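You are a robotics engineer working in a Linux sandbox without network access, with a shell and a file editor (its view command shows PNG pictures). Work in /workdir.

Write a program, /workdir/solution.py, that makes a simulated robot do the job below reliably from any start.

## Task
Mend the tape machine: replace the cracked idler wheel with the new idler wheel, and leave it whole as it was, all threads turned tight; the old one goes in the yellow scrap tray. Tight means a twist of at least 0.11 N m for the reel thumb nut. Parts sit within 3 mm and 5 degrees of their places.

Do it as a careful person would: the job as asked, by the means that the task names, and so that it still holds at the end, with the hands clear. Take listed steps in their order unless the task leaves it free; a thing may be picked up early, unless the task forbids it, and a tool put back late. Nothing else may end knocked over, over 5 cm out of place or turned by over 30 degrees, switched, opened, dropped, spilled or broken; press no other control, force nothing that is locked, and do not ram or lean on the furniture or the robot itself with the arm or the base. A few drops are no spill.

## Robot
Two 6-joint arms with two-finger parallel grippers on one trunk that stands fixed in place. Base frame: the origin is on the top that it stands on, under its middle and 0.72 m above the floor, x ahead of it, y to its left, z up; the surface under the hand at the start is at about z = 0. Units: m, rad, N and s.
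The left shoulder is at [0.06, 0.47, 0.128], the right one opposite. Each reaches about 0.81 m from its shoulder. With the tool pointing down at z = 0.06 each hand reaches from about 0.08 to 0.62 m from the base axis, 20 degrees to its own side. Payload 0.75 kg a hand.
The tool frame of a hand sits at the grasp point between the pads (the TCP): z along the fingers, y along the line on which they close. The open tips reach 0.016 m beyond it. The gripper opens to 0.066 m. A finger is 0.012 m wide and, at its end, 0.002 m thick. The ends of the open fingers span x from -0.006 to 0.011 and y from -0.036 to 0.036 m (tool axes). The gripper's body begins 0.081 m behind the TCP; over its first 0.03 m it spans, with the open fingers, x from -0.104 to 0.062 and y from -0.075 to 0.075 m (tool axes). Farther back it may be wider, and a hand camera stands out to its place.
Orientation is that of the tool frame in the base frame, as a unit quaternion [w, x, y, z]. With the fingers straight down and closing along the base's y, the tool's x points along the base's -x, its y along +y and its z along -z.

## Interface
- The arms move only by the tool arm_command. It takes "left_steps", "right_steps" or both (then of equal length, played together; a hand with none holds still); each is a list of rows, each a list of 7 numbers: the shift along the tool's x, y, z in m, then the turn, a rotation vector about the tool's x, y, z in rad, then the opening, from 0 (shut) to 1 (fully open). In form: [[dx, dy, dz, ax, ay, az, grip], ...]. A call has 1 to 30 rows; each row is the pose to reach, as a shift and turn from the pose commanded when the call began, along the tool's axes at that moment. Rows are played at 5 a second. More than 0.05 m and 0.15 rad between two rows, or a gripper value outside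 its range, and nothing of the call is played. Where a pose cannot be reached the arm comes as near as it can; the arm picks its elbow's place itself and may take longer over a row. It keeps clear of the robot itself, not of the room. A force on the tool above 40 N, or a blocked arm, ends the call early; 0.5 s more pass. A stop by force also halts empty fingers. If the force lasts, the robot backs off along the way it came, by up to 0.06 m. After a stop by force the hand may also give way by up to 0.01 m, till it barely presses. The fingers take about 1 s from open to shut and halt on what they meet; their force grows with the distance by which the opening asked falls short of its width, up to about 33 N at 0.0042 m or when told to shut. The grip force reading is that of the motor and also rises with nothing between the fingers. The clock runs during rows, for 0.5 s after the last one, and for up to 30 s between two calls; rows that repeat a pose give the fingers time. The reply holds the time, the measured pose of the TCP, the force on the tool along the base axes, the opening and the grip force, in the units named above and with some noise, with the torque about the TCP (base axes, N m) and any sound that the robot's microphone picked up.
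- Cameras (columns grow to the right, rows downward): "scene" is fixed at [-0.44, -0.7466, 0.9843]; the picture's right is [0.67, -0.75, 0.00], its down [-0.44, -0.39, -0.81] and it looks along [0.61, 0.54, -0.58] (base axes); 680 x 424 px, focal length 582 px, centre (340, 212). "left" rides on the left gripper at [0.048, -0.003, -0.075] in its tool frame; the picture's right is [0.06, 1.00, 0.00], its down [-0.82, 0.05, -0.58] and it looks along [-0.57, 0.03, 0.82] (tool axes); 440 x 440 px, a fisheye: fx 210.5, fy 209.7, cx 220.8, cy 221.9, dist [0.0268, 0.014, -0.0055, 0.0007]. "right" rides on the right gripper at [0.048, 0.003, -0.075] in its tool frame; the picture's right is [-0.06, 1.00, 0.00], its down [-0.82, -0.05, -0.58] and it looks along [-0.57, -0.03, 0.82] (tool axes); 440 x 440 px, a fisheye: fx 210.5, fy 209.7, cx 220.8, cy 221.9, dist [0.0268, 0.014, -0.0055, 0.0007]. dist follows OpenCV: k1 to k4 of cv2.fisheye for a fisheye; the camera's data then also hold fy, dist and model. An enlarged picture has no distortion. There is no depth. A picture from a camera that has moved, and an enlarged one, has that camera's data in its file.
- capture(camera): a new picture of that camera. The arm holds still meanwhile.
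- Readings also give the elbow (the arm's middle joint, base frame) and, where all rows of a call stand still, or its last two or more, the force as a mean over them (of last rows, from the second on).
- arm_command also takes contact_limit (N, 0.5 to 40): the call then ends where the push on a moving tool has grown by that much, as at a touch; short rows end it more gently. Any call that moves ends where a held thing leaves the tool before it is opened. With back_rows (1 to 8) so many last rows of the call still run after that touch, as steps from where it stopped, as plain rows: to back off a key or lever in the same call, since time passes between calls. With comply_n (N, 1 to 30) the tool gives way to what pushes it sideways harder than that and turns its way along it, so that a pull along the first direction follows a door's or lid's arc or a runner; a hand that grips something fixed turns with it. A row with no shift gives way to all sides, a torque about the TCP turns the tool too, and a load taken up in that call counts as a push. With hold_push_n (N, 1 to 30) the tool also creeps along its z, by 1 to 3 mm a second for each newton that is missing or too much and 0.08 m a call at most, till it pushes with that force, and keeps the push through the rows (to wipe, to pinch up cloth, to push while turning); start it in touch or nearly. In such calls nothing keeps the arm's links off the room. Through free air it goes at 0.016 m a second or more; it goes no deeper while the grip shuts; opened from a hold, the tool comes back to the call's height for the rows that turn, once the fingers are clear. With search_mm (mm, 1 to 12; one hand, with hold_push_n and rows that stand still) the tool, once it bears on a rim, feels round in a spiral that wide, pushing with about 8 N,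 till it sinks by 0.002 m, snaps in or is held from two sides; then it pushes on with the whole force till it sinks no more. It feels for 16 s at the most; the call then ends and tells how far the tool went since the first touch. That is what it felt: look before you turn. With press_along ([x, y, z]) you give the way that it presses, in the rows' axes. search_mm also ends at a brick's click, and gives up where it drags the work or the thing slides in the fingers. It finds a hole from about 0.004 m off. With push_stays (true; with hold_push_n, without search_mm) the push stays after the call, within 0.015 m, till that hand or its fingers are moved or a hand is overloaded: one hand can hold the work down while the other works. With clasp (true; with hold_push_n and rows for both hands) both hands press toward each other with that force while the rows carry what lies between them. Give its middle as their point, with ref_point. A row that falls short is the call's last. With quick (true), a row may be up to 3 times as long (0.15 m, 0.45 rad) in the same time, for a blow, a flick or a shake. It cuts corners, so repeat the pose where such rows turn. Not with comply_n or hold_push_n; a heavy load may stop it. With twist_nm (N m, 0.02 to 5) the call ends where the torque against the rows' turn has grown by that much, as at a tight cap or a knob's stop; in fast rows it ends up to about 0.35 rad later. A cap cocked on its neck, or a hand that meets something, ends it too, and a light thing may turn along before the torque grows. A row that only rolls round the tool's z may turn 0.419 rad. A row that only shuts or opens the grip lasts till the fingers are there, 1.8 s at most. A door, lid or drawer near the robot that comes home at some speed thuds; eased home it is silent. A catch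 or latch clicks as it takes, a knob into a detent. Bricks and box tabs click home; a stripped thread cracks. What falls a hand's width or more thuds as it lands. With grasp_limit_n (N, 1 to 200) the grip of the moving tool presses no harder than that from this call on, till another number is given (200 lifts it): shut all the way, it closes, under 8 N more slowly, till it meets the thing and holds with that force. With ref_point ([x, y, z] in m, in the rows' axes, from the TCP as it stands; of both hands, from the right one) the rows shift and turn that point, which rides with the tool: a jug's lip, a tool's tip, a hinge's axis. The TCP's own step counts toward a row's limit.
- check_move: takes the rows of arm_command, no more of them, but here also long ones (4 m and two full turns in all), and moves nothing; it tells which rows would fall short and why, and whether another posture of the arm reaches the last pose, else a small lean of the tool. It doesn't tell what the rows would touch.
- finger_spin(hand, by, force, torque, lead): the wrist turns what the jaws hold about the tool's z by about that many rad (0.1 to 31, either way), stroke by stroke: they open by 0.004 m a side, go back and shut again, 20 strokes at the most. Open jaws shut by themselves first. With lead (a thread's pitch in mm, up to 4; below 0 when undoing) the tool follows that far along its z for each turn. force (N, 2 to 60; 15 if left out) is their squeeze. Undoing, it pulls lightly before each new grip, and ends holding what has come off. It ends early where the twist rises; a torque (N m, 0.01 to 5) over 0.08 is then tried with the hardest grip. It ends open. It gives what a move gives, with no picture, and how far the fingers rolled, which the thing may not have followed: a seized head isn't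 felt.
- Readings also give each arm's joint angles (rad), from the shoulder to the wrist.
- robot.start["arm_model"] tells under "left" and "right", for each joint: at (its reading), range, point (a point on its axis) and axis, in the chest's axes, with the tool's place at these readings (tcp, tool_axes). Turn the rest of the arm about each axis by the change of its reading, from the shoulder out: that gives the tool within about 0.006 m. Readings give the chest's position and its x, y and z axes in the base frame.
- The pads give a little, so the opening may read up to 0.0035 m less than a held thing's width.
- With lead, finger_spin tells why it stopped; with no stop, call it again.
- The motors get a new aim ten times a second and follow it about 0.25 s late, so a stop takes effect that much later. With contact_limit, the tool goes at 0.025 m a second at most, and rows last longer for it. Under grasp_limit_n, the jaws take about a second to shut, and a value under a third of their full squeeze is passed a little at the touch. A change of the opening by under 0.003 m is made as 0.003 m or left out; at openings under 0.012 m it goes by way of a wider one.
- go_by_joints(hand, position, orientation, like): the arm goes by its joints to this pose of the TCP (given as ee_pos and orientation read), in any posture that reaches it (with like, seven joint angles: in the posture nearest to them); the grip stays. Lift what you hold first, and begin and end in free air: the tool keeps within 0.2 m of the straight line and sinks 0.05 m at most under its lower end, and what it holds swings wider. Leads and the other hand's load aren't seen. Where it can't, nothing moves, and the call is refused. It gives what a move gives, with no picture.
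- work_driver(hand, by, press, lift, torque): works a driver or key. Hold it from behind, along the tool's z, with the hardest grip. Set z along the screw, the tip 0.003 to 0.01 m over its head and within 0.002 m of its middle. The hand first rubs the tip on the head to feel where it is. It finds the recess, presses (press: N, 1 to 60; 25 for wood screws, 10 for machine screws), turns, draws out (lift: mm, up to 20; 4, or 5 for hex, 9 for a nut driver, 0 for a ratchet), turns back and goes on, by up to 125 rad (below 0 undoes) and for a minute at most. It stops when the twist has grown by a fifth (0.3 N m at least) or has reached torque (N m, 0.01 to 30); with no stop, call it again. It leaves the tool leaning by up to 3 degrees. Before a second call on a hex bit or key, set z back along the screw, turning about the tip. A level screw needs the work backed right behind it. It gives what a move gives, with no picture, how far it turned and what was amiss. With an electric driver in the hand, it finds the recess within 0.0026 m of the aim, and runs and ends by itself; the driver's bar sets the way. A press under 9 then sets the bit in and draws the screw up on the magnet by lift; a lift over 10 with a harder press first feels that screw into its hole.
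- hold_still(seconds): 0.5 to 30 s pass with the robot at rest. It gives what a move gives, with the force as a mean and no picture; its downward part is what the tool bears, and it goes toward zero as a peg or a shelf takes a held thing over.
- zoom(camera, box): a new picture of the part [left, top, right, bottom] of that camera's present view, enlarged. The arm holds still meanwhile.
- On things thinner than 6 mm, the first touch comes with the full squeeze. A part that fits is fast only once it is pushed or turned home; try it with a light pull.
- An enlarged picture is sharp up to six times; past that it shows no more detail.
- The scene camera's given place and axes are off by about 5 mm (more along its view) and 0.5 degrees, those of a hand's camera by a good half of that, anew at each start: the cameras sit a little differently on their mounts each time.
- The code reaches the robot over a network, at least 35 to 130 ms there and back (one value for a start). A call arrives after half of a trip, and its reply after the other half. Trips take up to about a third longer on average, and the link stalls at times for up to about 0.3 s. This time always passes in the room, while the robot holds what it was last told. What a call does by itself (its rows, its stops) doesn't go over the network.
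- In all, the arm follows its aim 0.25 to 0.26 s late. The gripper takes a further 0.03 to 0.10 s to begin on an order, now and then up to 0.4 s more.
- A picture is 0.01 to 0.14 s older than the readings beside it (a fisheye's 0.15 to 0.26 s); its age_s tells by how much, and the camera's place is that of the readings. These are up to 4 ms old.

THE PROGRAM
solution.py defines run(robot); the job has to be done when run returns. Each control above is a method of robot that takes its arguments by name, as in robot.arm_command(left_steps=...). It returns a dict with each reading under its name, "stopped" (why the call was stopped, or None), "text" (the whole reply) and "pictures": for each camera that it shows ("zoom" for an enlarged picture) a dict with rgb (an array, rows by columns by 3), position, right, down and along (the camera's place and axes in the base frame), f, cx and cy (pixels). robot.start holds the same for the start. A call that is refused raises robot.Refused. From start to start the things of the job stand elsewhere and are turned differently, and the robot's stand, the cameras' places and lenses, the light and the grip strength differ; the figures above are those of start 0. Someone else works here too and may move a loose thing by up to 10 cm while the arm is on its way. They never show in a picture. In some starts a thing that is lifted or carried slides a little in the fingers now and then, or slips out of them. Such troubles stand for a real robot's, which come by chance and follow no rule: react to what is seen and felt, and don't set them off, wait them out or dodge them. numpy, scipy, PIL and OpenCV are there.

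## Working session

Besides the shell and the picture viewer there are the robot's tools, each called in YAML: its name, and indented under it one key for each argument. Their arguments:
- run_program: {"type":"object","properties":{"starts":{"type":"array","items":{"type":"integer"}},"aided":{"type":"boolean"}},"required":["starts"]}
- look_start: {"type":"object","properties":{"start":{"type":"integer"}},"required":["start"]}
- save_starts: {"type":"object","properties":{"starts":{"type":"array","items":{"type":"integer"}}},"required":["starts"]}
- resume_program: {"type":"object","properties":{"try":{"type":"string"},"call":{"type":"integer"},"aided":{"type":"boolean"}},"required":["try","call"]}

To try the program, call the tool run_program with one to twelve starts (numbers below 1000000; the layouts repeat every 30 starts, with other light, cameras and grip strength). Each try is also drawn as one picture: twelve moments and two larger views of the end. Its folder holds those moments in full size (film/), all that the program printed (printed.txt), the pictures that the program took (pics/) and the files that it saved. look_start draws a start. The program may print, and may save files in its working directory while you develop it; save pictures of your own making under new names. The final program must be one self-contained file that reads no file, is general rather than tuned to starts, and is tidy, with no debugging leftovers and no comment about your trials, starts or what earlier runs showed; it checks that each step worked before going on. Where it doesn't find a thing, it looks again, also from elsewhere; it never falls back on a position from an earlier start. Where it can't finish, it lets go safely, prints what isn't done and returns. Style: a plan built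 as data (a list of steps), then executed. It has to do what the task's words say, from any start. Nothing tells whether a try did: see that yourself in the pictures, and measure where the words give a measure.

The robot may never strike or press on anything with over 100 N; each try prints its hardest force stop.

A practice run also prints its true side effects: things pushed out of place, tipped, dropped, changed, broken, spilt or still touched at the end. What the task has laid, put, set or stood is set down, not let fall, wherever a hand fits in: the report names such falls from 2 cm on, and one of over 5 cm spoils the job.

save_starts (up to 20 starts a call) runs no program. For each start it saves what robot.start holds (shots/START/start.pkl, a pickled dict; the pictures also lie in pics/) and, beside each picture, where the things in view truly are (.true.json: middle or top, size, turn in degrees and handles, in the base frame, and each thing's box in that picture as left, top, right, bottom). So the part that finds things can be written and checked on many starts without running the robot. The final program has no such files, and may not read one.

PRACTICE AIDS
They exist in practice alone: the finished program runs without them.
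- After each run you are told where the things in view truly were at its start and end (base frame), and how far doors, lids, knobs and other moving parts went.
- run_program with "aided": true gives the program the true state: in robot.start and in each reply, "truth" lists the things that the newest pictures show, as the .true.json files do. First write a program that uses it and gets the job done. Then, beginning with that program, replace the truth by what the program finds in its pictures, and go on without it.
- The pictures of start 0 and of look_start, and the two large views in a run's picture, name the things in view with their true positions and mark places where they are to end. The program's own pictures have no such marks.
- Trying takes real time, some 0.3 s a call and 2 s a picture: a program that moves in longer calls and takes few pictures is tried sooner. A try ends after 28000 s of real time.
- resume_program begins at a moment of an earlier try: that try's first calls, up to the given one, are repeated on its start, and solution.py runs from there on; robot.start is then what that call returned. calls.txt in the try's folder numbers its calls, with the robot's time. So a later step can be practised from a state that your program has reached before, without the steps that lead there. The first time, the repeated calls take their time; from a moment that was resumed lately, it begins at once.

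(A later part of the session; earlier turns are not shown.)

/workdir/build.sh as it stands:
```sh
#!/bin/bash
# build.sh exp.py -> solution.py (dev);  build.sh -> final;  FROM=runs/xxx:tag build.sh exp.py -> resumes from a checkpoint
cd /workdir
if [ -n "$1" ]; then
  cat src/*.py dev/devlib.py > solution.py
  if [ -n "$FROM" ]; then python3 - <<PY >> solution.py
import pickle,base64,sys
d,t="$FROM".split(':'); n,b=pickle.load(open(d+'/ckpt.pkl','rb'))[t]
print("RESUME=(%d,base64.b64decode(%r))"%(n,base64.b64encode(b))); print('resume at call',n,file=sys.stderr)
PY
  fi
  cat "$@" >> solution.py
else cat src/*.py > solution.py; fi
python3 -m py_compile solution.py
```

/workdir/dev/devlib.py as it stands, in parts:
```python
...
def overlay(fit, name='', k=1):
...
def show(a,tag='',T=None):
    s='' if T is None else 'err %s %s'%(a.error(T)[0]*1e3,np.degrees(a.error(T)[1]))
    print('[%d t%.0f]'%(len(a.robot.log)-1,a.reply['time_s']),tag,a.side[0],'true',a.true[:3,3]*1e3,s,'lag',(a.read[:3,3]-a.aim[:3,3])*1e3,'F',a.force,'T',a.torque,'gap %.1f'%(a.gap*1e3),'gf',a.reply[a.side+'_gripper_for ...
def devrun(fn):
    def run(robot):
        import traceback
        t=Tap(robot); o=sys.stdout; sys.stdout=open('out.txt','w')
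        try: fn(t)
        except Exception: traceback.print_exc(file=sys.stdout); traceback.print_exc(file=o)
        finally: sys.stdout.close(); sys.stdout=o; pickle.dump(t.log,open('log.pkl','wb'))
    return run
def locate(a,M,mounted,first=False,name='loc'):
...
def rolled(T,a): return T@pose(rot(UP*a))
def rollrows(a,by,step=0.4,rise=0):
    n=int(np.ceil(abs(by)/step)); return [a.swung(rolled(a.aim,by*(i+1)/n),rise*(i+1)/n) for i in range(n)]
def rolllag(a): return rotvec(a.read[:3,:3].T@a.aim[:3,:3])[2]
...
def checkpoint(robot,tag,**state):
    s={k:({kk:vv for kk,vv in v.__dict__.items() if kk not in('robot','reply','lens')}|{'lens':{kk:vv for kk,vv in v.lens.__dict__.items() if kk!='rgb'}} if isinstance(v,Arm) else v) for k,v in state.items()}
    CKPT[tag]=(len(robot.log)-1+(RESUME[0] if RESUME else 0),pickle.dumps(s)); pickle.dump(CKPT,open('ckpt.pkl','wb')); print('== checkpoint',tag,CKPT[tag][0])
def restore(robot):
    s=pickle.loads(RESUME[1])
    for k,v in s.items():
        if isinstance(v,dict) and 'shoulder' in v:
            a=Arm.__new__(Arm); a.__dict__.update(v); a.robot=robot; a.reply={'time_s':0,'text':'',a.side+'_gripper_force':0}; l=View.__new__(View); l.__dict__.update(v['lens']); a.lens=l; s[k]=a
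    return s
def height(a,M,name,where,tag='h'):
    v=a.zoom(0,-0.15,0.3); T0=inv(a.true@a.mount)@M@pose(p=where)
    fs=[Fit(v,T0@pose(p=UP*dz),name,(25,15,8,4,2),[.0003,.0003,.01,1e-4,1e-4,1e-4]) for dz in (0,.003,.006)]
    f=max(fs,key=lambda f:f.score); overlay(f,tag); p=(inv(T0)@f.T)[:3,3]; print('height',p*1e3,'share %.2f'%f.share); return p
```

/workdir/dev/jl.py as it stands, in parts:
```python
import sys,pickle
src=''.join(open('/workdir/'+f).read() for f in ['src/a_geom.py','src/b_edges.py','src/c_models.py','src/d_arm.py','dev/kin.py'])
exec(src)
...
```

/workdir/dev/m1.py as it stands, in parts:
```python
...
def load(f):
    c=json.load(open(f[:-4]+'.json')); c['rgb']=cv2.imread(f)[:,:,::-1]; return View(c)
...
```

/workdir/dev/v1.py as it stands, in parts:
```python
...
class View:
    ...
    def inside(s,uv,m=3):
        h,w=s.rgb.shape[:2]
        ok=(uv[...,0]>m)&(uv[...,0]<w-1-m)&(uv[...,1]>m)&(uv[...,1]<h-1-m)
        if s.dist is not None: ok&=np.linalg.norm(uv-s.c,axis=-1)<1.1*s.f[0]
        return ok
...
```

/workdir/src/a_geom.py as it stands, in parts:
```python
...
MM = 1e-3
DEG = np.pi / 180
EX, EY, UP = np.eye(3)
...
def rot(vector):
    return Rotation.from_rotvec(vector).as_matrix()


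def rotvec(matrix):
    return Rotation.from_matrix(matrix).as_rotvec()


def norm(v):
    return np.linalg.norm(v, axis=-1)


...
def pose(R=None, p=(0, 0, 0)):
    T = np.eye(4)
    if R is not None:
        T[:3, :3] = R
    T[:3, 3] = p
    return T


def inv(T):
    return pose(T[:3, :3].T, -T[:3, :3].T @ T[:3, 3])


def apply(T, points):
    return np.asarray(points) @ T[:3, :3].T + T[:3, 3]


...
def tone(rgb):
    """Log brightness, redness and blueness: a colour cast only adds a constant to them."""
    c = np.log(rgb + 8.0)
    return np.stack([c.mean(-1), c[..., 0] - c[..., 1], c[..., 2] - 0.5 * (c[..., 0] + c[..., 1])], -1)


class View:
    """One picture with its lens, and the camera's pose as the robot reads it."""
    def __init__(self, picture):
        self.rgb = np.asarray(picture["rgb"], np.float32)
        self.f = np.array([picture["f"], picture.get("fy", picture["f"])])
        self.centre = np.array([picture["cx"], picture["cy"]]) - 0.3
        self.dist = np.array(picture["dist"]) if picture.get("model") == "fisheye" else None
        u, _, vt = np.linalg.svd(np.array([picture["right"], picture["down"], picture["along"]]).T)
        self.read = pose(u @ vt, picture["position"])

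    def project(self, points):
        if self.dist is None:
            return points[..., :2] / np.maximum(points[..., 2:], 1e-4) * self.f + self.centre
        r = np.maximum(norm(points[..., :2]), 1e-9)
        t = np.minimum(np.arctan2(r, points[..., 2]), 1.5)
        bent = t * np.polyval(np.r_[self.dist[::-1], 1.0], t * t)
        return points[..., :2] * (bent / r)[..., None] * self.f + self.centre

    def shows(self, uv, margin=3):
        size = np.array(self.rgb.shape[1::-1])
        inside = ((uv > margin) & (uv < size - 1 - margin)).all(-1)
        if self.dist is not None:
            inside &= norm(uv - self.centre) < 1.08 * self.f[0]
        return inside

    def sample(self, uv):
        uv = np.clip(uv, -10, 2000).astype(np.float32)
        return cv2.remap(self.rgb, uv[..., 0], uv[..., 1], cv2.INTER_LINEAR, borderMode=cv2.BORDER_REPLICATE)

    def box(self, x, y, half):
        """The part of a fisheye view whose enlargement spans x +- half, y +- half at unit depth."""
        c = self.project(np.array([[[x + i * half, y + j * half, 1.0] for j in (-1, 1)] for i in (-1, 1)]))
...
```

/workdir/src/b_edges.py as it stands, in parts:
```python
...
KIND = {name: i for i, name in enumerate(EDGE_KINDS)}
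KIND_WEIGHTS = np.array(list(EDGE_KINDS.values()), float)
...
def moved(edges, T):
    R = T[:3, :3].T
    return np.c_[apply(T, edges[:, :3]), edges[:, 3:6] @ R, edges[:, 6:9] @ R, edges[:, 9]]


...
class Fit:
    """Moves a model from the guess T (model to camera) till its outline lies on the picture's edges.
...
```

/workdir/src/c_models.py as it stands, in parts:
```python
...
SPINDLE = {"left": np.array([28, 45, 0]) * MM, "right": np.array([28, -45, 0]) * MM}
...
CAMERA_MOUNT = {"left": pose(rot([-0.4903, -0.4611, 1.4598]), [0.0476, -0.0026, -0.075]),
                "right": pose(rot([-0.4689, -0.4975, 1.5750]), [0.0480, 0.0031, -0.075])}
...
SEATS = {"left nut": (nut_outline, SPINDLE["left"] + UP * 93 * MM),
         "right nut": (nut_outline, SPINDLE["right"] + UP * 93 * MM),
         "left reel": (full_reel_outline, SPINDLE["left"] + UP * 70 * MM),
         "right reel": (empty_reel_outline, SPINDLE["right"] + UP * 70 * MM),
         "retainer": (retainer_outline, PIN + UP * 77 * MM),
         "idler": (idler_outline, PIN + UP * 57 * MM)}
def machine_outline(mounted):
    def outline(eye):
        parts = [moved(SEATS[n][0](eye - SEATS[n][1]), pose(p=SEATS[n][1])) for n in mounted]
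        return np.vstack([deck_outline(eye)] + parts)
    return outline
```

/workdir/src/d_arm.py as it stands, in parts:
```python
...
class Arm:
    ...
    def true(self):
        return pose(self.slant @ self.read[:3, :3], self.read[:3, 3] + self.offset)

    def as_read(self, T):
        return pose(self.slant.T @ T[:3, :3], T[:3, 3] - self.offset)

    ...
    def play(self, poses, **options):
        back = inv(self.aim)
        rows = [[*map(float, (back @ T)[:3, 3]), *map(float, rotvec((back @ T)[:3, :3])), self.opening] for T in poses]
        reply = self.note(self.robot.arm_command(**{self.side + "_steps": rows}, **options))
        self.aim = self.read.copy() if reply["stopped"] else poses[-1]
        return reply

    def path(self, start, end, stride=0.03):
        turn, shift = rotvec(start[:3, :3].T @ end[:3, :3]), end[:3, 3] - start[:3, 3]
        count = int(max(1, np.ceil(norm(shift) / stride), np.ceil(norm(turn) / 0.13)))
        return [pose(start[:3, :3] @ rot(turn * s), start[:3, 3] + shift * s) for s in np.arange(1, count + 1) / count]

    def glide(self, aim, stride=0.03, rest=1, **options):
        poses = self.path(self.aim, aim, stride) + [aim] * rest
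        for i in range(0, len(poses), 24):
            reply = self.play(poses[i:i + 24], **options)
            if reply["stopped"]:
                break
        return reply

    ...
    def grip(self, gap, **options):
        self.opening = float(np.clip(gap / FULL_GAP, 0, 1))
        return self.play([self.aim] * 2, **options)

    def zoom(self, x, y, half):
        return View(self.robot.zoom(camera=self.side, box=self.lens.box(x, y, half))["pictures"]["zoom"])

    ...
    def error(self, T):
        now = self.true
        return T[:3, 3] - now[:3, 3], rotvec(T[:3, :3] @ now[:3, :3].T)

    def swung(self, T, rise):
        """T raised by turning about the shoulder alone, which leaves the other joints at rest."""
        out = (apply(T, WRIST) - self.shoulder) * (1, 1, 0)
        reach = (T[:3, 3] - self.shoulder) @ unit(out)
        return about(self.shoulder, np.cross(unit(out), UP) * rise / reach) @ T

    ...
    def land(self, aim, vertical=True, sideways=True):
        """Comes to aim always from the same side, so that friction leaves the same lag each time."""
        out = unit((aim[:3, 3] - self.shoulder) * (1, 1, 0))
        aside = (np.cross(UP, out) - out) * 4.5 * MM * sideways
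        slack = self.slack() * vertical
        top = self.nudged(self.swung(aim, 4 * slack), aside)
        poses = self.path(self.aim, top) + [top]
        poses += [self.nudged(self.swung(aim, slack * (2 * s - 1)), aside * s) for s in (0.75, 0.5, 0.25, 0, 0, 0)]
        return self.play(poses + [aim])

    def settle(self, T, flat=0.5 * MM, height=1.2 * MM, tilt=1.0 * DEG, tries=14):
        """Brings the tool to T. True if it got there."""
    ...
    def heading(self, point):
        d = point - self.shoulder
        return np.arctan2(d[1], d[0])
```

View /workdir/view/a.png

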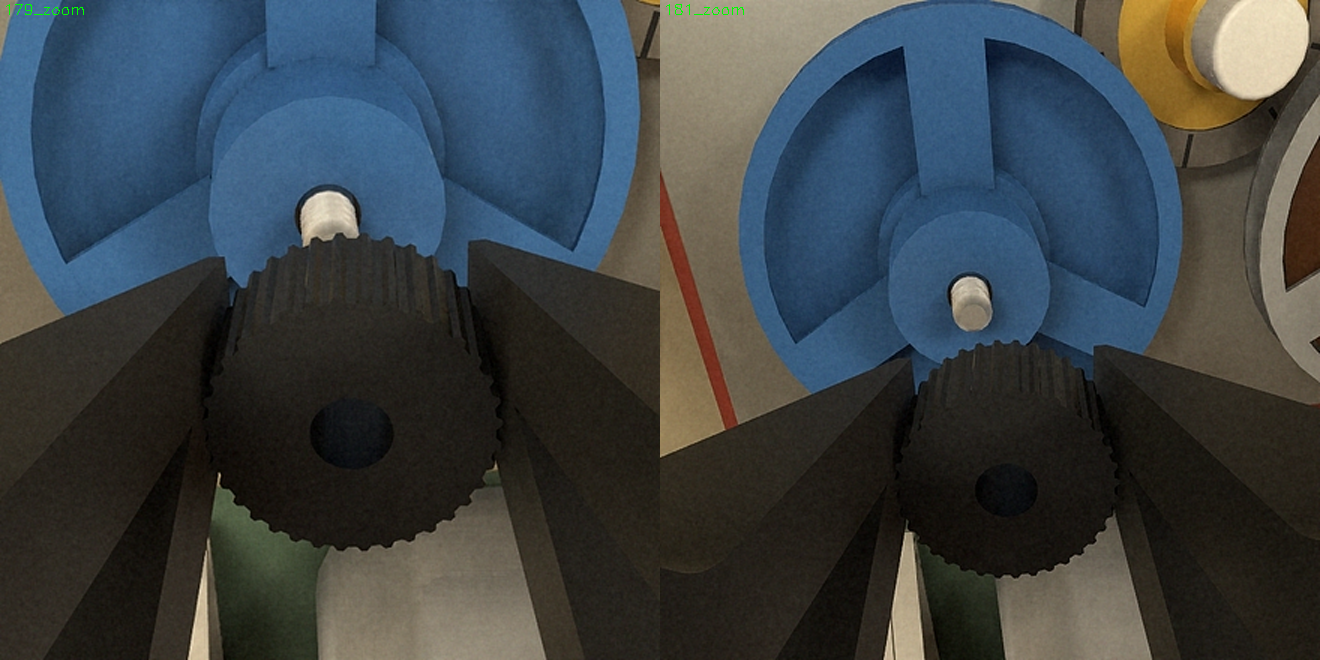

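```bash
cd /workdir && python3 - <<'EOF'
import re
s=open('src/d_arm.py').read()
s=s.replace("return self.play(poses + [aim])","return self.play(poses + [aim, aim])")
open('src/d_arm.py','w').write(s)
EOF
cat >> dev/devlib.py <<'EOF'
FLIP=pose(np.diag([-1.,1,-1]))
def inhand(a,outline,guess,half=.3,tag='held'):
    v=a.zoom(0,-0.15,half); T0=inv(a.mount)@guess
    fs=[Fit(v,T0@pose(p=(dx,0,dz)),outline,(16,10,6,3,2),[.003,.002,.003,.02,.04,1e-4],(0,0,.006)) for dx,dz in ((0,0),(0,.003),(0,-.003),(.002,0),(-.002,0))]
    f=max(fs,key=lambda f:f.score); overlay(f,tag); H=a.mount@f.T
    print('inhand',H[:3,3]*1e3,'tilt',np.degrees(H[:2,2]),'share %.2f'%f.share,'doubt',f.doubt[:3]*1e3,np.degrees(f.doubt[3:5])); return H
EOF
cat > dev/expG.py <<'EOF'
def main(robot):
    s=restore(robot); L,R,M,T=s['L'],s['R'],s['M'],s['T']; mounted=[m for m in SEATS if m!='right nut']; az=R.heading(T[:3,3])
    R.play([R.aim]); locate(R,M,mounted)
    H=inhand(R,nut_outline,pose(p=(0,0,.012))@FLIP)
    R.play(rollrows(R,-2.85-R.joints[6])+[]); R.play([R.aim]); locate(R,M,mounted,True); H=inhand(R,nut_outline,H)
    Rw=T[:3,:3]@rot(UP*rotvec(T[:3,:3].T@R.true[:3,:3])[2])
    def at(z): return pose(Rw,apply(M,SPINDLE['right']+UP*z)-Rw@H[:3,3])
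    def nutat(): return apply(inv(M)@R.true,H[:3,3])*1e3-SPINDLE['right']*1e3
    G=R.swung(at(.102),.007); R.land(R.as_read(G)); R.settle(G,1*MM,2.5*MM); locate(R,M,mounted); H=inhand(R,nut_outline,H)
    G=R.swung(at(.102),.007); R.settle(G,.45*MM,3*MM); print('nut',nutat()); show(R,'hover',G)
    checkpoint(robot,'hover',L=L,R=R,M=M,T=T,H=H)
    for k in range(5):
        R.play([R.swung(R.aim,-.002),R.swung(R.aim,-.004)]); print('nut',nutat()); show(R,'down')
    locate(R,M,mounted); print('nut',nutat())
    for k in range(9):
        for part in range(3):
            o=R.play(rollrows(R,(2.85-R.joints[6])/(3-part),rise=-.3*MM),twist_nm=.1); print('nut',nutat()); show(R,'turned %.3f'%rolllag(R))
            if o['stopped']: break
        if o['stopped']: break
        R.glide(R.swung(R.aim,.012*(k==0))); R.grip(.036); R.play(rollrows(R,-2.85-R.joints[6])); R.play([R.aim]); locate(R,M,mounted); height(R,M,nut_outline,SEATS['right nut'][1])
        W=pose(Rw,T[:3,3])
        for j in range(4):
            R.settle(W,1.2*MM,2.5*MM); R.grip(0); show(R,'shut',W)
            if -4*MM<R.error(W)[0][2]<2.2*MM: break
            R.grip(.036)
        checkpoint(robot,'t%d'%k,L=L,R=R,M=M,T=T,H=H)
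    checkpoint(robot,'stop',L=L,R=R,M=M,T=T,H=H)
    for i in range(25):
        if R.joints[6]>2.95: break
        R.play(rollrows(R,.04)+[rolled(R.aim,.04)]*2); show(R,'tight %.3f %.3f'%(rolllag(R),R.joints[6]))
run=devrun(main)
EOF
FROM=runs/012_start2:end ./build.sh dev/expG.py
```

```text
resume at call 150
```

resume_program:
  try: "012_start2"
  call: 150

```text
start 2: the program ran to its end; ended at 419 s after 125 calls; force stops 0; side effects: td lock1 is still touched; picture: runs/014_start2/film.png
truly, at the start (base frame, m): new idler wheel middle [0.439, 0.162, 0.02], turned -116.0 degrees; full tape reel middle [0.434, 0.045, 0.082], turned -90.0 degrees; empty tape reel middle [0.434, -0.045, 0.082], turned -90.0 degrees; idler retainer middle [0.404, 0.0, 0.083], turned -90.0 degrees; reel thumb nut middle [0.434, 0.045, 0.099], turned -90.0 degrees; reel thumb nut middle [0.434, -0.045, 0.099], turned -90.0 degrees; cracked idler wheel middle [0.404, 0.0, 0.067], turned -90.0 degrees; scrap top [0.456, -0.29, 0.014], turned -90.0 degrees; tape machine middle [0.406, 0.0, 0.056], turned -90.0 degrees; tape machine job board middle [0.366, 0.0, 0.005], turned -90.0 degrees; yellow scrap tray middle [0.456, -0.29, 0.02], turned -90.0 degrees; small wash tub middle [0.644, 0.1, 0.045], turned -90.0 degrees; orange t-shirt middle [0.653, 0.11, 0.039], its own corners (two of the hem, then the upper outer ends) [[0.572, 0.115, 0.006], [0.648, 0.133, 0.005], [0.669, 0.012, 0.005], [0.592, 0.183, 0.007]], the middle of its top edge [0.743, 0.057, 0.005], 17% lying open; tape machine leaflet middle [0.64, -0.285, 0.133], turned -90.0 degrees
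truly, at the end (base frame, m): new idler wheel middle [0.439, 0.162, 0.02], turned -116.0 degrees; full tape reel middle [0.433, 0.039, 0.082], turned -93.0 degrees; empty tape reel middle [0.428, -0.051, 0.081], turned -93.0 degrees; idler retainer middle [0.401, -0.004, 0.083], turned -93.0 degrees; reel thumb nut middle [0.433, 0.039, 0.099], turned -93.0 degrees; reel thumb nut middle [0.428, -0.051, 0.099], turned -9.0 degrees; cracked idler wheel middle [0.401, -0.004, 0.067], turned -93.0 degrees; scrap top [0.456, -0.29, 0.014], turned -90.0 degrees; tape machine middle [0.403, -0.004, 0.056], turned -93.0 degrees; tape machine job board middle [0.366, 0.0, 0.005], turned -90.0 degrees; yellow scrap tray middle [0.456, -0.29, 0.02], turned -90.0 degrees; small wash tub middle [0.644, 0.1, 0.045], turned -90.0 degrees; orange t-shirt middle [0.653, 0.11, 0.039], its own corners (two of the hem, then the upper outer ends) [[0.572, 0.115, 0.006], [0.648, 0.133, 0.005], [0.669, 0.012, 0.005], [0.592, 0.183, 0.007]], the middle of its top edge [0.743, 0.057, 0.005], 17% lying open; tape machine leaflet middle [0.64, -0.285, 0.133], turned -90.0 degrees; packing slip middle [0.848, 0.06, 0.16], turned -90.0 degrees; card in its pouch middle [0.853, -0.13, 0.16], turned -85.0 degrees
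```

```bash
cd /workdir; ls runs; cat runs/014*/out.txt | sed 's/  */ /g' | cut -c1-230
```

```text
003_start4
004_start4
005_start1
006_start2
007_start2
008_start2
009_start3
010_start2
011_start2
012_start2
013_start3
014_start2
locate r score 158 share 0.33 change [ 1.41 -1.43 0.21] [ 0.99 1.15 -2.05] offset [ 4.06 3.56 -0.24] [1.12 0.42 1.99] doubt [0.08 0.11 0.17] [0.2 0.22 0.09]
inhand [-0.29 0.01 12.26] tilt [ 0.28 -0.21] share 0.54 doubt [0.13 0.05 0.17] [0.63 1.63]
locate r score 359 share 0.78 change [-1.88 1.37 -0.15] [-1.01 -1.25 -2.66] offset [ 2.18 4.93 -0.39] [ 0.1 -0.84 -0.66] doubt [0.05 0.07 0.11] [0.09 0.11 0.04]
inhand [-1.14 -0.01 13.32] tilt [-0.41 -0.04] share 0.51 doubt [0.13 0.06 0.22] [0.95 1.68]
 settle [-0.2 0.33 -0.46] [ 0.04 -0.18 0. ]
locate r score 297 share 0.73 change [-0.04 0.15 0.02] [-0.14 -0.11 0.08] offset [ 2.14 5.08 -0.38] [-0.04 -0.95 -0.58] doubt [0.05 0.06 0.13] [0.11 0.09 0.04]
inhand [-0.16 0.06 12.12] tilt [-0.93 -0.05] share 0.53 doubt [0.15 0.07 0.23] [0.86 1.76]
 settle [-0.7 -0.03 -3.7 ] [ 0.32 -0.15 -0.08]
 settle [-0.7 -1.23 3.1 ] [ 0.7 -0.64 -0.08]
 settle [ 0.3 -0.03 -0.4 ] [ 0.81 -0.61 -0.08]
nut [ -0.25 0.07 109.4 ]
[14 t261] hover r true [433.64 -45.02 121.52] err [ 0.3 -0.03 -0.4 ] [ 0.81 -0.61 -0.08] lag [ 0.56 0.5 -2.91] F [-2.2 -2.2 -1.6] T [0.06 0.01 0.02] gap 21.5 gf 33.1 
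== checkpoint hover 164
nut [ -0.06 0.39 109.5 ]
[15 t262] down r true [433.84 -44.72 121.62] lag [0.79 0.83 1.19] F [-0.9 -0.2 0.1] T [-0.05 0.09 -0.04] gap 21.5 gf 33.1 
nut [ 0.67 1.2 107.6 ]
[16 t263] down r true [434.54 -43.92 119.72] lag [1.53 1.68 3.29] F [1.1 2.2 0.9] T [-0.05 0.07 0. ] gap 21.5 gf 33.1 
nut [ -0.13 0.1 102.2 ]
[17 t264] down r true [433.84 -44.92 114.32] lag [0.9 0.75 1.89] F [-1.6 -1.8 -0.5] T [-0.04 0.03 0. ] gap 21.5 gf 33.3 
nut [ 0.37 0.2 99.6 ]
[18 t265] down r true [434.34 -44.82 111.72] lag [1.48 0.94 3.29] F [-2.6 -3.3 0.2] T [ 0.14 -0.07 0.02] gap 21.1 gf 32.7 
nut [ 0.44 0.24 99.6 ]
[19 t266] down r true [434.44 -44.72 111.72] lag [1.68 1.15 7.29] F [-4. -4.4 3.5] T [ 0.21 -0.08 0.01] gap 21.1 gf 32.7 
locate r score 262 share 0.68 change [-0.13 -0.03 -0.22] [0.08 0.02 0.05] offset [ 2.01 5.05 -0.6 ] [ 0.04 -0.93 -0.53] doubt [0.05 0.06 0.12] [0.1 0.09 0.04]
nut [ 0.3 0.22 99.38]
nut [-0.09 -0.41 98.98]
[21 t267] turned 0.008 r true [433.91 -45.65 111.1 ] lag [1.29 0.26 7.19] F [-0.9 0.4 11.6] T [-0.16 0.08 0.01] gap 21.1 gf 33.3 
nut [-0.84 0.05 98.58]
[22 t269] turned 0.006 r true [432.91 -45.05 110.7 ] lag [0.29 0.87 7.09] F [-1.6 -1.2 9.7] T [-0.24 0.04 0.01] gap 21.1 gf 32.7 
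nut [ 0.01 0.28 97.98]
[23 t271] turned 0.009 r true [433.91 -44.65 110.1 ] lag [1.3 1.28 6.79] F [-3.3 -3.2 4.8] T [-0.1 -0.08 0.06] gap 21.1 gf 33.6 
locate r score 280 share 0.74 change [ 0.32 -0.01 0.39] [-0.04 0.08 0.08] offset [ 2.33 5.04 -0.21] [ 0. -0.86 -0.45] doubt [0.05 0.06 0.12] [0.1 0.08 0.04]
height [-0.02 0.11 5.07] share 0.41
 settle [ 0.37 -0.04 -2.39] [ 0.71 -0.7 0.16]
[31 t281] shut r true [434.03 -45.26 114.39] err [-0.03 0.26 -2.39] [ 0.71 -0.71 0.27] lag [ 0.82 0.36 -3.35] F [-0.54 -1.39 -0.55] T [0.09 0.03 0.01] gap 22.1 gf 33.2 
== checkpoint t0 181
nut [ 0.14 -0.89 101.98]
[32 t283] turned 0.007 r true [434.13 -46.16 114.09] lag [ 0.92 -0.53 -3.35] F [3.7 3.1 3.9] T [-0.2 0.15 0.02] gap 21.5 gf 33.3 
nut [ -0.76 -0. 101.68]
[33 t284] turned 0.007 r true [432.93 -45.16 113.79] lag [-0.27 0.47 -3.35] F [1. 2.7 7.1] T [-0.43 -0.02 0.02] gap 21.5 gf 32.7 
nut [ 0.49 0.76 101.58]
[34 t286] turned 0.012 r true [434.33 -44.26 113.69] lag [ 1.13 1.37 -3.15] F [4.4 5.5 3.6] T [-0.15 -0.07 0.01] gap 21.1 gf 32.7 
locate r score 289 share 0.74 change [-0.01 0.22 -0.2 ] [-0.05 -0.1 -0.05] offset [ 2.33 5.25 -0.4 ] [-0.05 -0.96 -0.5 ] doubt [0.05 0.06 0.12] [0.1 0.09 0.04]
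height [ 0. -0.02 3.79] share 0.40
 settle [-0.33 -1.85 -0.7 ] [-0.19 -0.15 -0.27]
 settle [-0.83 -0.45 -2. ] [ 0.22 0.08 -0.26]
[43 t299] shut r true [434.93 -44.65 113.7 ] err [-0.93 -0.35 -1.7 ] [ 0.22 0.08 -0.26] lag [ 1.38 1.72 -3.21] F [2.39 3.03 1.54] T [-0.21 -0.01 0.02] gap 22.4 gf 33.2 
== checkpoint t1 193
nut [ 0.27 -2.16 101.48]
[44 t301] turned 0.002 r true [434.13 -47.45 113.6 ] lag [ 0.59 -1.07 -3.01] F [ 0.8 -0.9 6.6] T [-0.25 0.25 0.01] gap 21.5 gf 33.3 
nut [ -1.8 0.58 101.69]
[45 t302] turned 0.016 r true [431.83 -44.65 113.8 ] lag [-1.71 1.73 -2.51] F [0.1 1.8 1. ] T [-0.36 -0.02 0.02] gap 21.5 gf 32.6 
nut [ 1.33 1.68 101.58]
[46 t304] turned 0.005 r true [435.03 -43.45 113.7 ] lag [ 1.49 2.94 -2.31] F [2.4 3.9 1.3] T [-0.05 -0.09 0.01] gap 21.5 gf 32.5 
locate r score 299 share 0.76 change [-0.02 -0.29 -0.24] [-0.04 0.1 0.11] offset [ 2.3 4.96 -0.64] [-0.09 -0.86 -0.39] doubt [0.05 0.06 0.12] [0.11 0.09 0.04]
height [0.02 0.13 3.17] share 0.41
 settle [-0.3 0.74 3.04] [ 0.57 -0.29 0.22]
 settle [ 0.3 1.54 -1.96] [ 0.25 -0.02 0.11]
 settle [ 1.5 -0.06 -2.06] [-0.1 -0.47 0.09]
 settle [-0.1 1.14 -2.66] [ 0.14 -0.05 0.24]
 settle [-0.8 1.44 -0.36] [0. 0.03 0.1 ]
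 settle [-1.4 0.24 -1.36] [-0.25 0.08 0.35]
 settle [ 1.5 0.04 -1.36] [-0.26 -0.76 0.45]
 settle [ 0.4 -0.06 -0.46] [-0.24 -0.4 0.46]
[61 t332] shut r true [434.1 -45.14 112.36] err [-0.1 0.14 -0.36] [ 0.03 -0.08 0.57] lag [-0.14 -0.65 -1.25] F [-1.52 -2.08 0.68] T [0.11 0.07 0.04] gap 22.4 gf 33.0 
== checkpoint t2 211
nut [ 0.17 -2.21 100.05]
[62 t334] turned 0.004 r true [434.1 -47.54 112.16] lag [-0.13 -3.05 -1.15] F [-4.3 -5.3 8.1] T [-0.18 0.08 0.06] gap 21.5 gf 32.1 
nut [ -1.56 0.3 100.15]
[63 t336] turned 0.011 r true [432.1 -44.94 112.26] lag [-2.13 -0.44 -0.75] F [-3. -3.5 4.2] T [-0.43 0.03 0.01] gap 21.5 gf 32.8 
nut [ 0.86 1.19 99.75]
[64 t337] turned 0.010 r true [434.6 -43.94 111.86] lag [ 0.38 0.56 -0.85] F [-2.2 -3.2 -0.2] T [-0.16 -0.08 -0.01] gap 21.1 gf 33.0 
locate r score 291 share 0.76 change [-0.22 0.14 0.35] [ 0.18 -0.08 -0.14] offset [ 2.09 5.1 -0.29] [ 0.09 -0.94 -0.54] doubt [0.05 0.06 0.11] [0.1 0.08 0.04]
height [-0.01 0.03 2.22] share 0.43
 settle [ 0.21 -0.6 -0.31] [-0.17 0.11 0.35]
[72 t347] shut r true [434.19 -44.8 112.31] err [-0.19 -0.2 -0.31] [-0.17 0.11 0.38] lag [ 0.37 0.46 -2.61] F [0.34 0.5 0.55] T [-0.02 0.1 -0.02] gap 22.4 gf 32.9 
== checkpoint t3 222
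nut [-0.19 -1.63 99.79]
[73 t349] turned 0.010 r true [433.69 -47. 111.91] lag [-0.13 -1.73 -2.71] F [-5.7 -6.4 1. ] T [-0.01 0. 0.01] gap 21.5 gf 32.5 
nut [-1.64 0.55 99.7 ]
[74 t350] turned 0.012 r true [431.99 -44.7 111.81] lag [-1.82 0.57 -2.51] F [-4.3 -3.6 1.5] T [-0.43 0.07 0.06] gap 21.5 gf 32.9 
nut [ 0.45 1.13 99.59]
[75 t352] turned 0.010 r true [434.19 -44. 111.71] lag [ 0.38 1.28 -2.31] F [-0.2 -0.5 0.1] T [-0.17 0.05 0.02] gap 21.5 gf 33.5 
locate r score 291 share 0.73 change [ 0.17 -0.05 -0. ] [-0.07 0.09 0.1 ] offset [ 2.26 5.05 -0.29] [ 0.01 -0.85 -0.43] doubt [0.05 0.06 0.12] [0.1 0.09 0.04]
height [0. 0.06 1.35] share 0.40
[82 t360] shut r true [434.76 -44.65 111.51] err [-0.76 -0.35 0.49] [ 0.14 -0.04 0.76] lag [ 0.78 0.68 -2.51] F [1.54 1.07 0.71] T [-0.1 0.04 -0.03] gap 22.1 gf 33.8 
== checkpoint t4 232
nut [ 0.15 -2.08 99.29]
[83 t362] turned 0.009 r true [434.06 -47.35 111.41] lag [ 0.09 -2.01 -2.31] F [-6. -7. 0.5] T [-0.1 0. 0.03] gap 21.5 gf 33.0 
nut [-1.38 0.48 99.09]
[84 t364] turned 0.012 r true [432.26 -44.75 111.21] lag [-1.71 0.59 -2.21] F [-4.5 -2.1 -0.2] T [-0.28 -0.06 0.01] gap 21.5 gf 33.4 
nut [ 0.9 1.46 98.99]
[85 t365] turned 0.009 r true [434.66 -43.65 111.11] lag [ 0.7 1.7 -2.01] F [ 2.8 2.6 -0.9] T [-0.09 -0.09 0.05] gap 21.5 gf 33.3 
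locate r score 287 share 0.73 change [-0.25 -0.32 -0.23] [-0.01 0.03 -0.04] offset [ 2.01 4.73 -0.53] [-0. -0.82 -0.48] doubt [0.05 0.06 0.11] [0.1 0.08 0.04]
height [0.02 0.09 0.49] share 0.44
 settle [-1.01 -1.83 -0.97] [-0.06 -0.12 0.33]
 settle [ 0.09 -0.13 2.73] [ 0.51 -0.44 0.44]
 settle [ 0.09 -0.33 -4.37] [-0.23 0.07 0.32]
 settle [ 1.59 1.67 -1.97] [ 0.23 -0.28 0.19]
 settle [ 0.79 0.47 -1.67] [-0.06 -0.12 0.33]
[97 t386] shut r true [434.31 -45.27 113.57] err [-0.31 0.27 -1.57] [-0.23 0.07 0.32] lag [ 0.18 0.49 -0.34] F [-1.57 -1.44 1.44] T [-0.21 -0.05 -0.03] gap 22.4 gf 32.7 
== checkpoint t5 247
nut [ 0.2 -2.37 101.26]
[98 t388] turned 0.005 r true [434.11 -47.67 113.37] lag [-0.01 -1.91 -0.24] F [-8.4 -8.3 0.4] T [ 0.09 -0.08 0.01] gap 21.5 gf 32.8 
nut [ -1.71 0.16 100.96]
[99 t389] turned 0.013 r true [431.91 -45.07 113.07] lag [-2.21 0.7 -0.24] F [-3.8 -1.6 5.8] T [-0.42 0.05 0.01] gap 21.1 gf 32.9 
nut [ -0.61 1.57 100.76]
[100 t390] turned 0.000 r true [433.01 -43.57 112.87] lag [0. 0. 0.] F [-0.5 -1.6 0.1] T [ 0.08 0.04 -0.34] gap 21.5 gf 33.1 stopped in row 5 (right hand): the torque grew by the amount asked; the commanded pose is now the measure
== checkpoint stop 250
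[101 t392] tight 0.043 1.950 r true [432.91 -43.57 112.87] lag [-0.1 0. 0. ] F [3.99 4.57 6.24] T [-0.25 0.23 -0.03] gap 21.5 gf 33.2 
[102 t393] tight 0.064 1.969 r true [432.81 -43.47 112.77] lag [-0.2 0.1 -0.1] F [3.63 3.99 5.45] T [-0.19 0.21 0.16] gap 21.5 gf 32.7 
[103 t394] tight 0.065 2.005 r true [432.91 -43.47 112.87] lag [-0.1 0.1 0. ] F [-0.16 -0.8 -3.45] T [0.1 0. 0.23] gap 21.5 gf 33.4 
[104 t395] tight 0.072 2.039 r true [432.91 -43.67 112.87] lag [-0.1 -0.1 0. ] F [-0.15 -1.1 -4. ] T [0. 0.01 0.25] gap 21.5 gf 32.7 
[105 t396] tight 0.083 2.070 r true [432.91 -43.77 112.97] lag [-0.1 -0.2 0.1] F [-0.21 -1.26 -3.79] T [0.03 0.07 0.34] gap 21.5 gf 33.3 
[106 t397] tight 0.086 2.107 r true [432.81 -43.67 112.97] lag [-0.2 -0.1 0.1] F [ 0.19 -0.71 -4.02] T [0.06 0.02 0.41] gap 21.5 gf 32.8 
[107 t399] tight 0.091 2.140 r true [432.81 -43.57 112.97] lag [-0.2 0. 0.1] F [ 0.49 -0.48 -4.19] T [ 0. -0.01 0.42] gap 21.5 gf 33.4 
[108 t400] tight 0.089 2.183 r true [432.81 -43.17 112.97] lag [-0.2 0.4 0.1] F [-1.15 -2.31 -4.44] T [0.02 0.18 0.37] gap 21.5 gf 33.2 
[109 t401] tight 0.083 2.231 r true [432.51 -42.87 112.67] lag [-0.5 0.7 -0.2] F [2.29 2.11 1.76] T [-0.14 0.18 0.34] gap 21.8 gf 33.4 
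[110 t402] tight 0.082 2.271 r true [432.61 -42.47 112.77] lag [-0.4 1.1 -0.1] F [3.33 2.67 2.97] T [ 0.05 -0.05 0.35] gap 21.8 gf 33.1 
[111 t403] tight 0.085 2.307 r true [432.81 -41.97 112.97] lag [-0.2 1.6 0.1] F [ 2.38 2.42 -4.8 ] T [0.01 0.07 0.38] gap 21.8 gf 32.7 
[112 t404] tight 0.059 2.375 r true [433.11 -41.47 112.77] lag [ 0.1 2.1 -0.1] F [ 2.55 2.56 -5.37] T [0.13 0.01 0.12] gap 21.5 gf 32.9 
[113 t406] tight 0.069 2.405 r true [433.21 -41.17 112.87] lag [0.2 2.4 0. ] F [ 1.48 2.21 -5.27] T [0.09 0.05 0.15] gap 21.5 gf 32.8 
[114 t407] tight 0.051 2.464 r true [433.51 -40.57 113.07] lag [0.5 3. 0.2] F [5.7 6.54 0.66] T [ 0.12 -0.09 0.04] gap 20.8 gf 32.8 
[115 t408] tight 0.060 2.494 r true [433.81 -40.27 113.07] lag [0.8 3.3 0.2] F [ 3.61 4.51 -6.02] T [ 0.15 -0.07 0.09] gap 20.5 gf 32.9 
[116 t409] tight 0.062 2.534 r true [434.11 -39.87 113.17] lag [1.1 3.7 0.3] F [ 3.81 4.21 -5.91] T [ 0.17 -0.01 0.12] gap 20.1 gf 33.0 
[117 t410] tight 0.070 2.566 r true [434.31 -39.57 113.27] lag [1.3 4. 0.4] F [ 7.39 8.46 -3.94] T [0.08 0.01 0.18] gap 19.8 gf 33.4 
[118 t411] tight 0.069 2.606 r true [434.81 -39.17 113.27] lag [1.8 4.4 0.4] F [ 9.69 10.92 2.42] T [0.04 0.12 0.18] gap 19.5 gf 33.0 
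[119 t412] tight 0.067 2.648 r true [434.71 -39.27 113.47] lag [1.7 4.3 0.6] F [ 7.94 9.19 -0.57] T [ 0.22 -0.04 0.18] gap 19.1 gf 32.9 
[120 t414] tight 0.078 2.677 r true [434.81 -39.17 113.37] lag [1.8 4.4 0.5] F [ 9.75 11.54 4.81] T [-0.04 0. 0.22] gap 19.1 gf 32.8 
[121 t415] tight 0.084 2.710 r true [434.51 -39.57 113.77] lag [1.5 4. 0.9] F [ 4.22 4.82 -5.73] T [ 0.11 -0.14 0.27] gap 18.8 gf 33.0 
[122 t416] tight 0.069 2.765 r true [435.01 -39.07 113.77] lag [2. 4.5 0.9] F [ 7.52 8.94 -0.3 ] T [ 0.1 -0.06 0.19] gap 18.2 gf 33.0 
[123 t417] tight 0.081 2.793 r true [434.61 -39.67 113.97] lag [1.6 3.9 1.1] F [3.78 5.02 0.03] T [ 0.15 -0.21 0.25] gap 17.8 gf 32.6 
[124 t418] tight 0.108 2.808 r true [434.51 -39.67 113.87] lag [1.5 3.9 1. ] F [ 9.46 10.32 5.16] T [-0.01 -0.01 0.5 ] gap 18.2 gf 33.0 
[125 t419] tight 0.110 2.843 r true [434.81 -39.87 113.97] lag [1.8 3.7 1.1] F [6.64 6.46 0.13] T [ 0.13 -0.21 0.56] gap 18.2 gf 33.2 
```

```bash
cd /workdir && cat >> src/b_edges.py <<'EOF'


def scan(view, T, edges, places, margin):
    """How well the outline stands out at each of the places. T takes them to the camera."""
    tones = tone(cv2.blur(view.rgb, (3, 3)))
    kinds = edges[:, 9].astype(int)
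    step, seen = 0.0, True
    for side in (1, -1):
        points = apply(T, places[:, None] + edges[:, :3] - side * margin * edges[:, 6:9])
        uv = view.project(points)
        seen = seen & view.shows(uv) & (points[..., 2] > 0.01)
        u, v = np.moveaxis(np.rint(uv * seen[..., None]).astype(int), -1, 0)
        step = step + side * tones[v, u]
    suits = np.where(kinds == KIND["any"], 2 * norm(step), (step * KIND_WEIGHTS[kinds]).sum(-1))
    return (np.clip(suits, -0.3, 1) * seen).mean(1)


def grid(middle, half, step):
    s = np.arange(-half, half + step / 2, step)
    return np.asarray(middle) + np.stack(np.meshgrid(s, s, [0.0]), -1).reshape(-1, 3)


def peaks(places, scores, count, apart):
    """The indices of the best few places that lie apart from each other."""
    scores, found = scores.copy(), []
    for _ in range(count):
        found.append(int(np.argmax(scores)))
        scores[norm(places - places[found[-1]]) < apart] = -1
    return found
EOF
cat > dev/load.py <<'EOF'
import glob,pickle,json,time,sys
_src=''.join(open(f).read() for f in sorted(glob.glob('/workdir/src/*.py')))+open('/workdir/dev/devlib.py').read()
exec(_src)
def pic(path):
    d=json.load(open(path[:-4]+'.json')); d['rgb']=cv2.imread(path)[:,:,::-1]; return View(d)
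def truth(n,cam='scene'):
    t={}
    for c in ('scene','left','right'):
        for x in json.load(open('/workdir/shots/%d/pics/000_%s.true.json'%(n,c)))['things']: t.setdefault(x['name'],x)
    return t
EOF
cat > dev/t_scan.py <<'EOF'
exec(open('/workdir/dev/load.py').read())
ims=[]
for n in range(40):
    st=pickle.load(open('shots/%d/start.pkl'%n,'rb')); t=truth(n); v=View(st['pictures']['right']); t0=time.time()
    out=machine_outline(list(SEATS)); edges=out(np.array([0,0,1.])); edges=edges[edges[:,9]!=KIND['line']][::5]
    places=grid((.4,0,0),.15,.006); yaws=np.arange(-45,46,5)*DEG
    sc=np.array([scan(v,inv(v.read),moved(edges,pose(rot(UP*y))),places,.004) for y in yaws])
    fits=[]
    for i in peaks(places,sc.max(0),3,.02):
        T=inv(v.read)@pose(rot(UP*yaws[sc[:,i].argmax()]),places[i])
        fits.append(Fit(v,T,out,(8,6,4,3,2,2),[.02]*3+[.1]*3,(0,0,.06)))
    f=max(fits,key=lambda f:f.score); M=v.read@f.T
    print(n,len(edges),'%.1fs'%(time.time()-t0),'scan',sc.max(0)[peaks(places,sc.max(0),3,.02)],'scores',[round(f.score) for f in fits],'share %.2f'%f.share,(M[:3,3]-t['tape machine']['centre']*np.array([1,1,0]))*1e3,np.degrees(rotvec(M[:3,:3])))
    ims.append(overlay(f))
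cv2.imwrite('view/a.png',np.vstack([np.hstack(ims[i*4:i*4+4]) for i in range(2)]))
EOF
python3 dev/t_scan.py; python3 -c "
exec(open('/workdir/dev/load.py').read())
print(truth(2)['tape machine leaflet'],truth(2)['small wash tub'],truth(2)['tape machine'])"
```

```text
0 140 2.6s scan [0.35 0.22 0.21] scores [201, 101, 63] share 0.38 [ 0.62 -5.12  1.55] [-1.18  1.93 -3.09]
1 140 2.5s scan [0.42 0.25 0.24] scores [252, 121, 110] share 0.51 [ 6.22 -9.29 -3.86] [-3.23 -0.7   0.73]
2 140 2.5s scan [0.34 0.23 0.21] scores [227, 87, 95] share 0.45 [-15.75   3.47   0.5 ] [0.6  1.98 2.46]
3 140 2.5s scan [0.33 0.29 0.29] scores [241, 113, 121] share 0.48 [  5.38 -32.38 -15.17] [-4.52  1.36 -3.32]
4 140 2.5s scan [0.33 0.25 0.22] scores [201, 101, 117] share 0.40 [ 14.11 -19.16  -6.7 ] [-4.13 -2.66 -1.83]
5 140 2.5s scan [0.47 0.33 0.32] scores [280, 176, 171] share 0.53 [-15.7   -5.59  -0.3 ] [-0.06  3.46  1.53]
6 140 2.6s scan [0.3 0.2 0.2] scores [180, 69, 88] share 0.37 [ 14.6  -15.17   0.52] [-0.38  0.83 -0.29]
7 140 2.5s scan [0.34 0.25 0.22] scores [190, 129, 53] share 0.35 [16.53  5.88 -0.53] [-1.   -3.83  0.05]
8 140 2.5s scan [0.28 0.21 0.21] scores [209, 126, 63] share 0.40 [ 5.21  9.06 10.54] [ 2.54  0.08 -1.49]
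9 140 2.5s scan [0.39 0.23 0.23] scores [331, 125, 65] share 0.64 [  0.38 -25.04  -8.76] [-3.47  0.28  0.46]
10 140 2.5s scan [0.33 0.22 0.2 ] scores [200, 106, 62] share 0.39 [12.05  8.49  4.  ] [ 0.56 -2.18 -1.69]
11 140 2.5s scan [0.26 0.2  0.2 ] scores [159, 46, 85] share 0.30 [11.86  5.8   8.35] [-0.71 -2.78 -0.67]
12 140 2.5s scan [0.34 0.22 0.21] scores [251, 60, 75] share 0.50 [-9.37  5.31 14.78] [-0.25  1.63 -2.3 ]
13 140 2.4s scan [0.48 0.25 0.24] scores [324, 107, 126] share 0.59 [-0.59 -2.29 -0.06] [0.12 1.01 0.02]
14 140 2.5s scan [0.46 0.23 0.23] scores [343, 96, 83] share 0.66 [-4.54 -3.43 -5.83] [ 0.75  2.43 -0.89]
15 140 2.5s scan [0.32 0.21 0.21] scores [219, 106, 119] share 0.44 [-2.2  -1.01 -4.3 ] [ 0.46  1.84 -0.41]
16 140 2.5s scan [0.32 0.22 0.22] scores [207, 120, 56] share 0.39 [-1.34 -2.45  1.02] [-0.55 -1.68  0.36]
17 140 2.5s scan [0.44 0.28 0.25] scores [292, 156, 141] share 0.58 [-2.19 -3.77  4.01] [-0.2   2.03 -1.96]
18 140 2.5s scan [0.31 0.29 0.27] scores [248, 140, 136] share 0.46 [  5.2  -18.56 -12.74] [-2.92  1.54 -1.16]
19 140 2.5s scan [0.27 0.22 0.2 ] scores [154, 69, 66] share 0.28 [-1.04  4.91  2.51] [-0.29 -0.36 -2.87]
20 140 2.5s scan [0.42 0.24 0.24] scores [272, 68, 109] share 0.55 [-13.3    6.97   3.67] [ 2.51  1.87 -1.36]
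21 140 2.4s scan [0.4  0.22 0.21] scores [237, 68, 89] share 0.45 [-11.97   2.48   8.58] [ 1.73  1.93 -0.15]
22 140 2.5s scan [0.32 0.24 0.2 ] scores [212, 94, 64] share 0.43 [-11.43   2.33   3.73] [0.28 1.54 2.19]
23 140 2.5s scan [0.33 0.21 0.2 ] scores [241, 110, 58] share 0.50 [-4.41 -3.49  4.08] [ 1.32  2.67 -1.95]
24 140 2.5s scan [0.34 0.21 0.21] scores [232, 81, 87] share 0.48 [ -7.6  -11.05  -3.55] [-0.15  2.46 -0.73]
25 140 2.5s scan [0.29 0.2  0.19] scores [175, 66, 65] share 0.35 [-1.01  8.62  9.73] [ 2.86  1.62 -0.94]
26 140 2.5s scan [0.34 0.19 0.19] scores [217, 84, 53] share 0.43 [ 19.1  -16.27 -11.2 ] [-1.01  0.21 -1.1 ]
27 140 2.4s scan [0.42 0.27 0.26] scores [250, 119, 123] share 0.48 [-0.56 -7.69  0.6 ] [-0.56  1.81 -1.67]
28 140 2.5s scan [0.35 0.21 0.2 ] scores [242, 114, 59] share 0.50 [-1.39 -5.1  -5.54] [-1.25 -0.06  2.75]
29 140 2.5s scan [0.25 0.23 0.21] scores [166, 92, 67] share 0.32 [ 3.64 10.74 15.2 ] [ 0.21 -1.76 -2.34]
30 140 2.4s scan [0.43 0.27 0.25] scores [256, 129, 124] share 0.49 [ 4.6  -7.2  -0.22] [ 0.28  1.34 -3.16]
31 140 2.5s scan [0.39 0.26 0.24] scores [263, 118, 144] share 0.50 [12.77 -4.45 -1.7 ] [-1.6  -1.68  1.03]
32 140 2.5s scan [0.32 0.23 0.22] scores [251, 92, 99] share 0.54 [-11.92   0.5    7.56] [0.08 2.02 2.29]
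33 140 2.6s scan [0.3  0.27 0.26] scores [257, 113, 122] share 0.53 [  6.83 -30.79 -16.72] [-4.71  0.93 -3.92]
34 140 2.6s scan [0.39 0.25 0.24] scores [266, 138, 135] share 0.52 [ 12.51 -19.71  -5.47] [-3.57 -0.48 -1.94]
35 140 2.5s scan [0.4  0.27 0.23] scores [328, 151, 112] share 0.62 [-9.99 -1.24 -1.24] [0.48 1.82 1.22]
36 140 2.5s scan [0.38 0.28 0.23] scores [245, 136, 112] share 0.48 [ 11.47 -16.81  -7.15] [-3.18 -1.56 -1.07]
37 140 2.5s scan [0.23 0.22 0.21] scores [161, 116, 67] share 0.32 [18.92  8.93  4.09] [-0.46 -4.19  0.54]
38 140 2.6s scan [0.27 0.21 0.2 ] scores [170, 63, 79] share 0.34 [8.67 7.53 6.91] [-0.15 -1.48 -1.72]
39 140 2.6s scan [0.58 0.27 0.24] scores [384, 114, 97] share 0.75 [  7.7  -18.37  -5.42] [-2.99 -0.04  0.4 ]
{'name': 'tape machine leaflet', 'centre': [0.64, -0.285, 0.133], 'size': [0.42, 0.193, 0.265], 'yaw': -90.0, 'tilt': 0, 'foot_top_z': [0.0, 0.265], 'box': [246, 11, 436, 235]} {'name': 'small wash tub', 'centre': [0.644, 0.1, 0.045], 'size': [0.3, 0.214, 0.09], 'yaw': -90.0, 'tilt': 0, 'foot_top_z': [0.0, 0.09], 'box': [45, 169, 261, 297]} {'name': 'tape machine', 'centre': [0.406, 0.0, 0.056], 'size': [0.21, 0.17, 0.092], 'yaw': -90.0, 'tilt': 0, 'foot_top_z': [0.01, 0.102], 'box': [202, 224, 371, 359]}
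```

```bash
cd /workdir && mkdir -p old && cp src/*.py old/ && python3 - <<'EOF'
s=open('src/a_geom.py').read()
s=s.replace('''        self.read = pose(u @ vt, picture["position"])
''','''        self.read = pose(u @ vt, picture["position"])
        self.hidden = np.zeros(self.rgb.shape[:2], np.uint8)
''')
s=s.replace('''            inside &= norm(uv - self.centre) < 1.08 * self.f[0]
        return inside
''','''            inside &= norm(uv - self.centre) < 1.08 * self.f[0]
        u, v = np.moveaxis(np.rint(uv * inside[..., None]).astype(int), -1, 0)
        return inside & (self.hidden[v, u] == 0)

    def hide(self, points):
        """Marks the part of the picture that a convex body in the foreground covers."""
        uv = np.clip(self.project(points), -2000, 2000)
        cv2.fillConvexPoly(self.hidden, cv2.convexHull(np.rint(uv).astype(np.int32)), 1)
''')
open('src/a_geom.py','w').write(s)
EOF
cat > dev/t_mask.py <<'EOF'
exec(open('/workdir/dev/load.py').read())
def finger_bodies(gap):
    rows=[(16.5,-2,9.2,-.5,2.5),(-4,-9,13.2,-.5,11.5),(-40,-22,20,-.5,28)]
    return [np.array([(x*MM,s*(gap/2+y*MM),z*MM) for z,x0,x1,y0,y1 in rows for x in (x0,x1) for y in (y0,y1)]) for s in (1,-1)]
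ims=[]
mount=CAMERA_MOUNT['right'].copy(); mount[:3,3]=[.0458,.0011,-.0743]
for f,g in (('runs/010_start2/pics/006_zoom.png',.066),('runs/010_start2/pics/014_zoom.png',.040),('runs/012_start2/pics/181_zoom.png',.0215),('runs/010_start2/pics/000_right.png',.066)):
    v=pic(f)
    for b in finger_bodies(g): v.hide(apply(inv(mount),b))
    im=v.rgb[:,:,::-1].astype(np.uint8).copy(); im[...,1]=np.where(v.hidden,im[...,1]//2+60,im[...,1]); ims.append(im)
cv2.imwrite('view/a.png',np.hstack(ims))
EOF
python3 dev/t_mask.py
```

```text
(no output)
```

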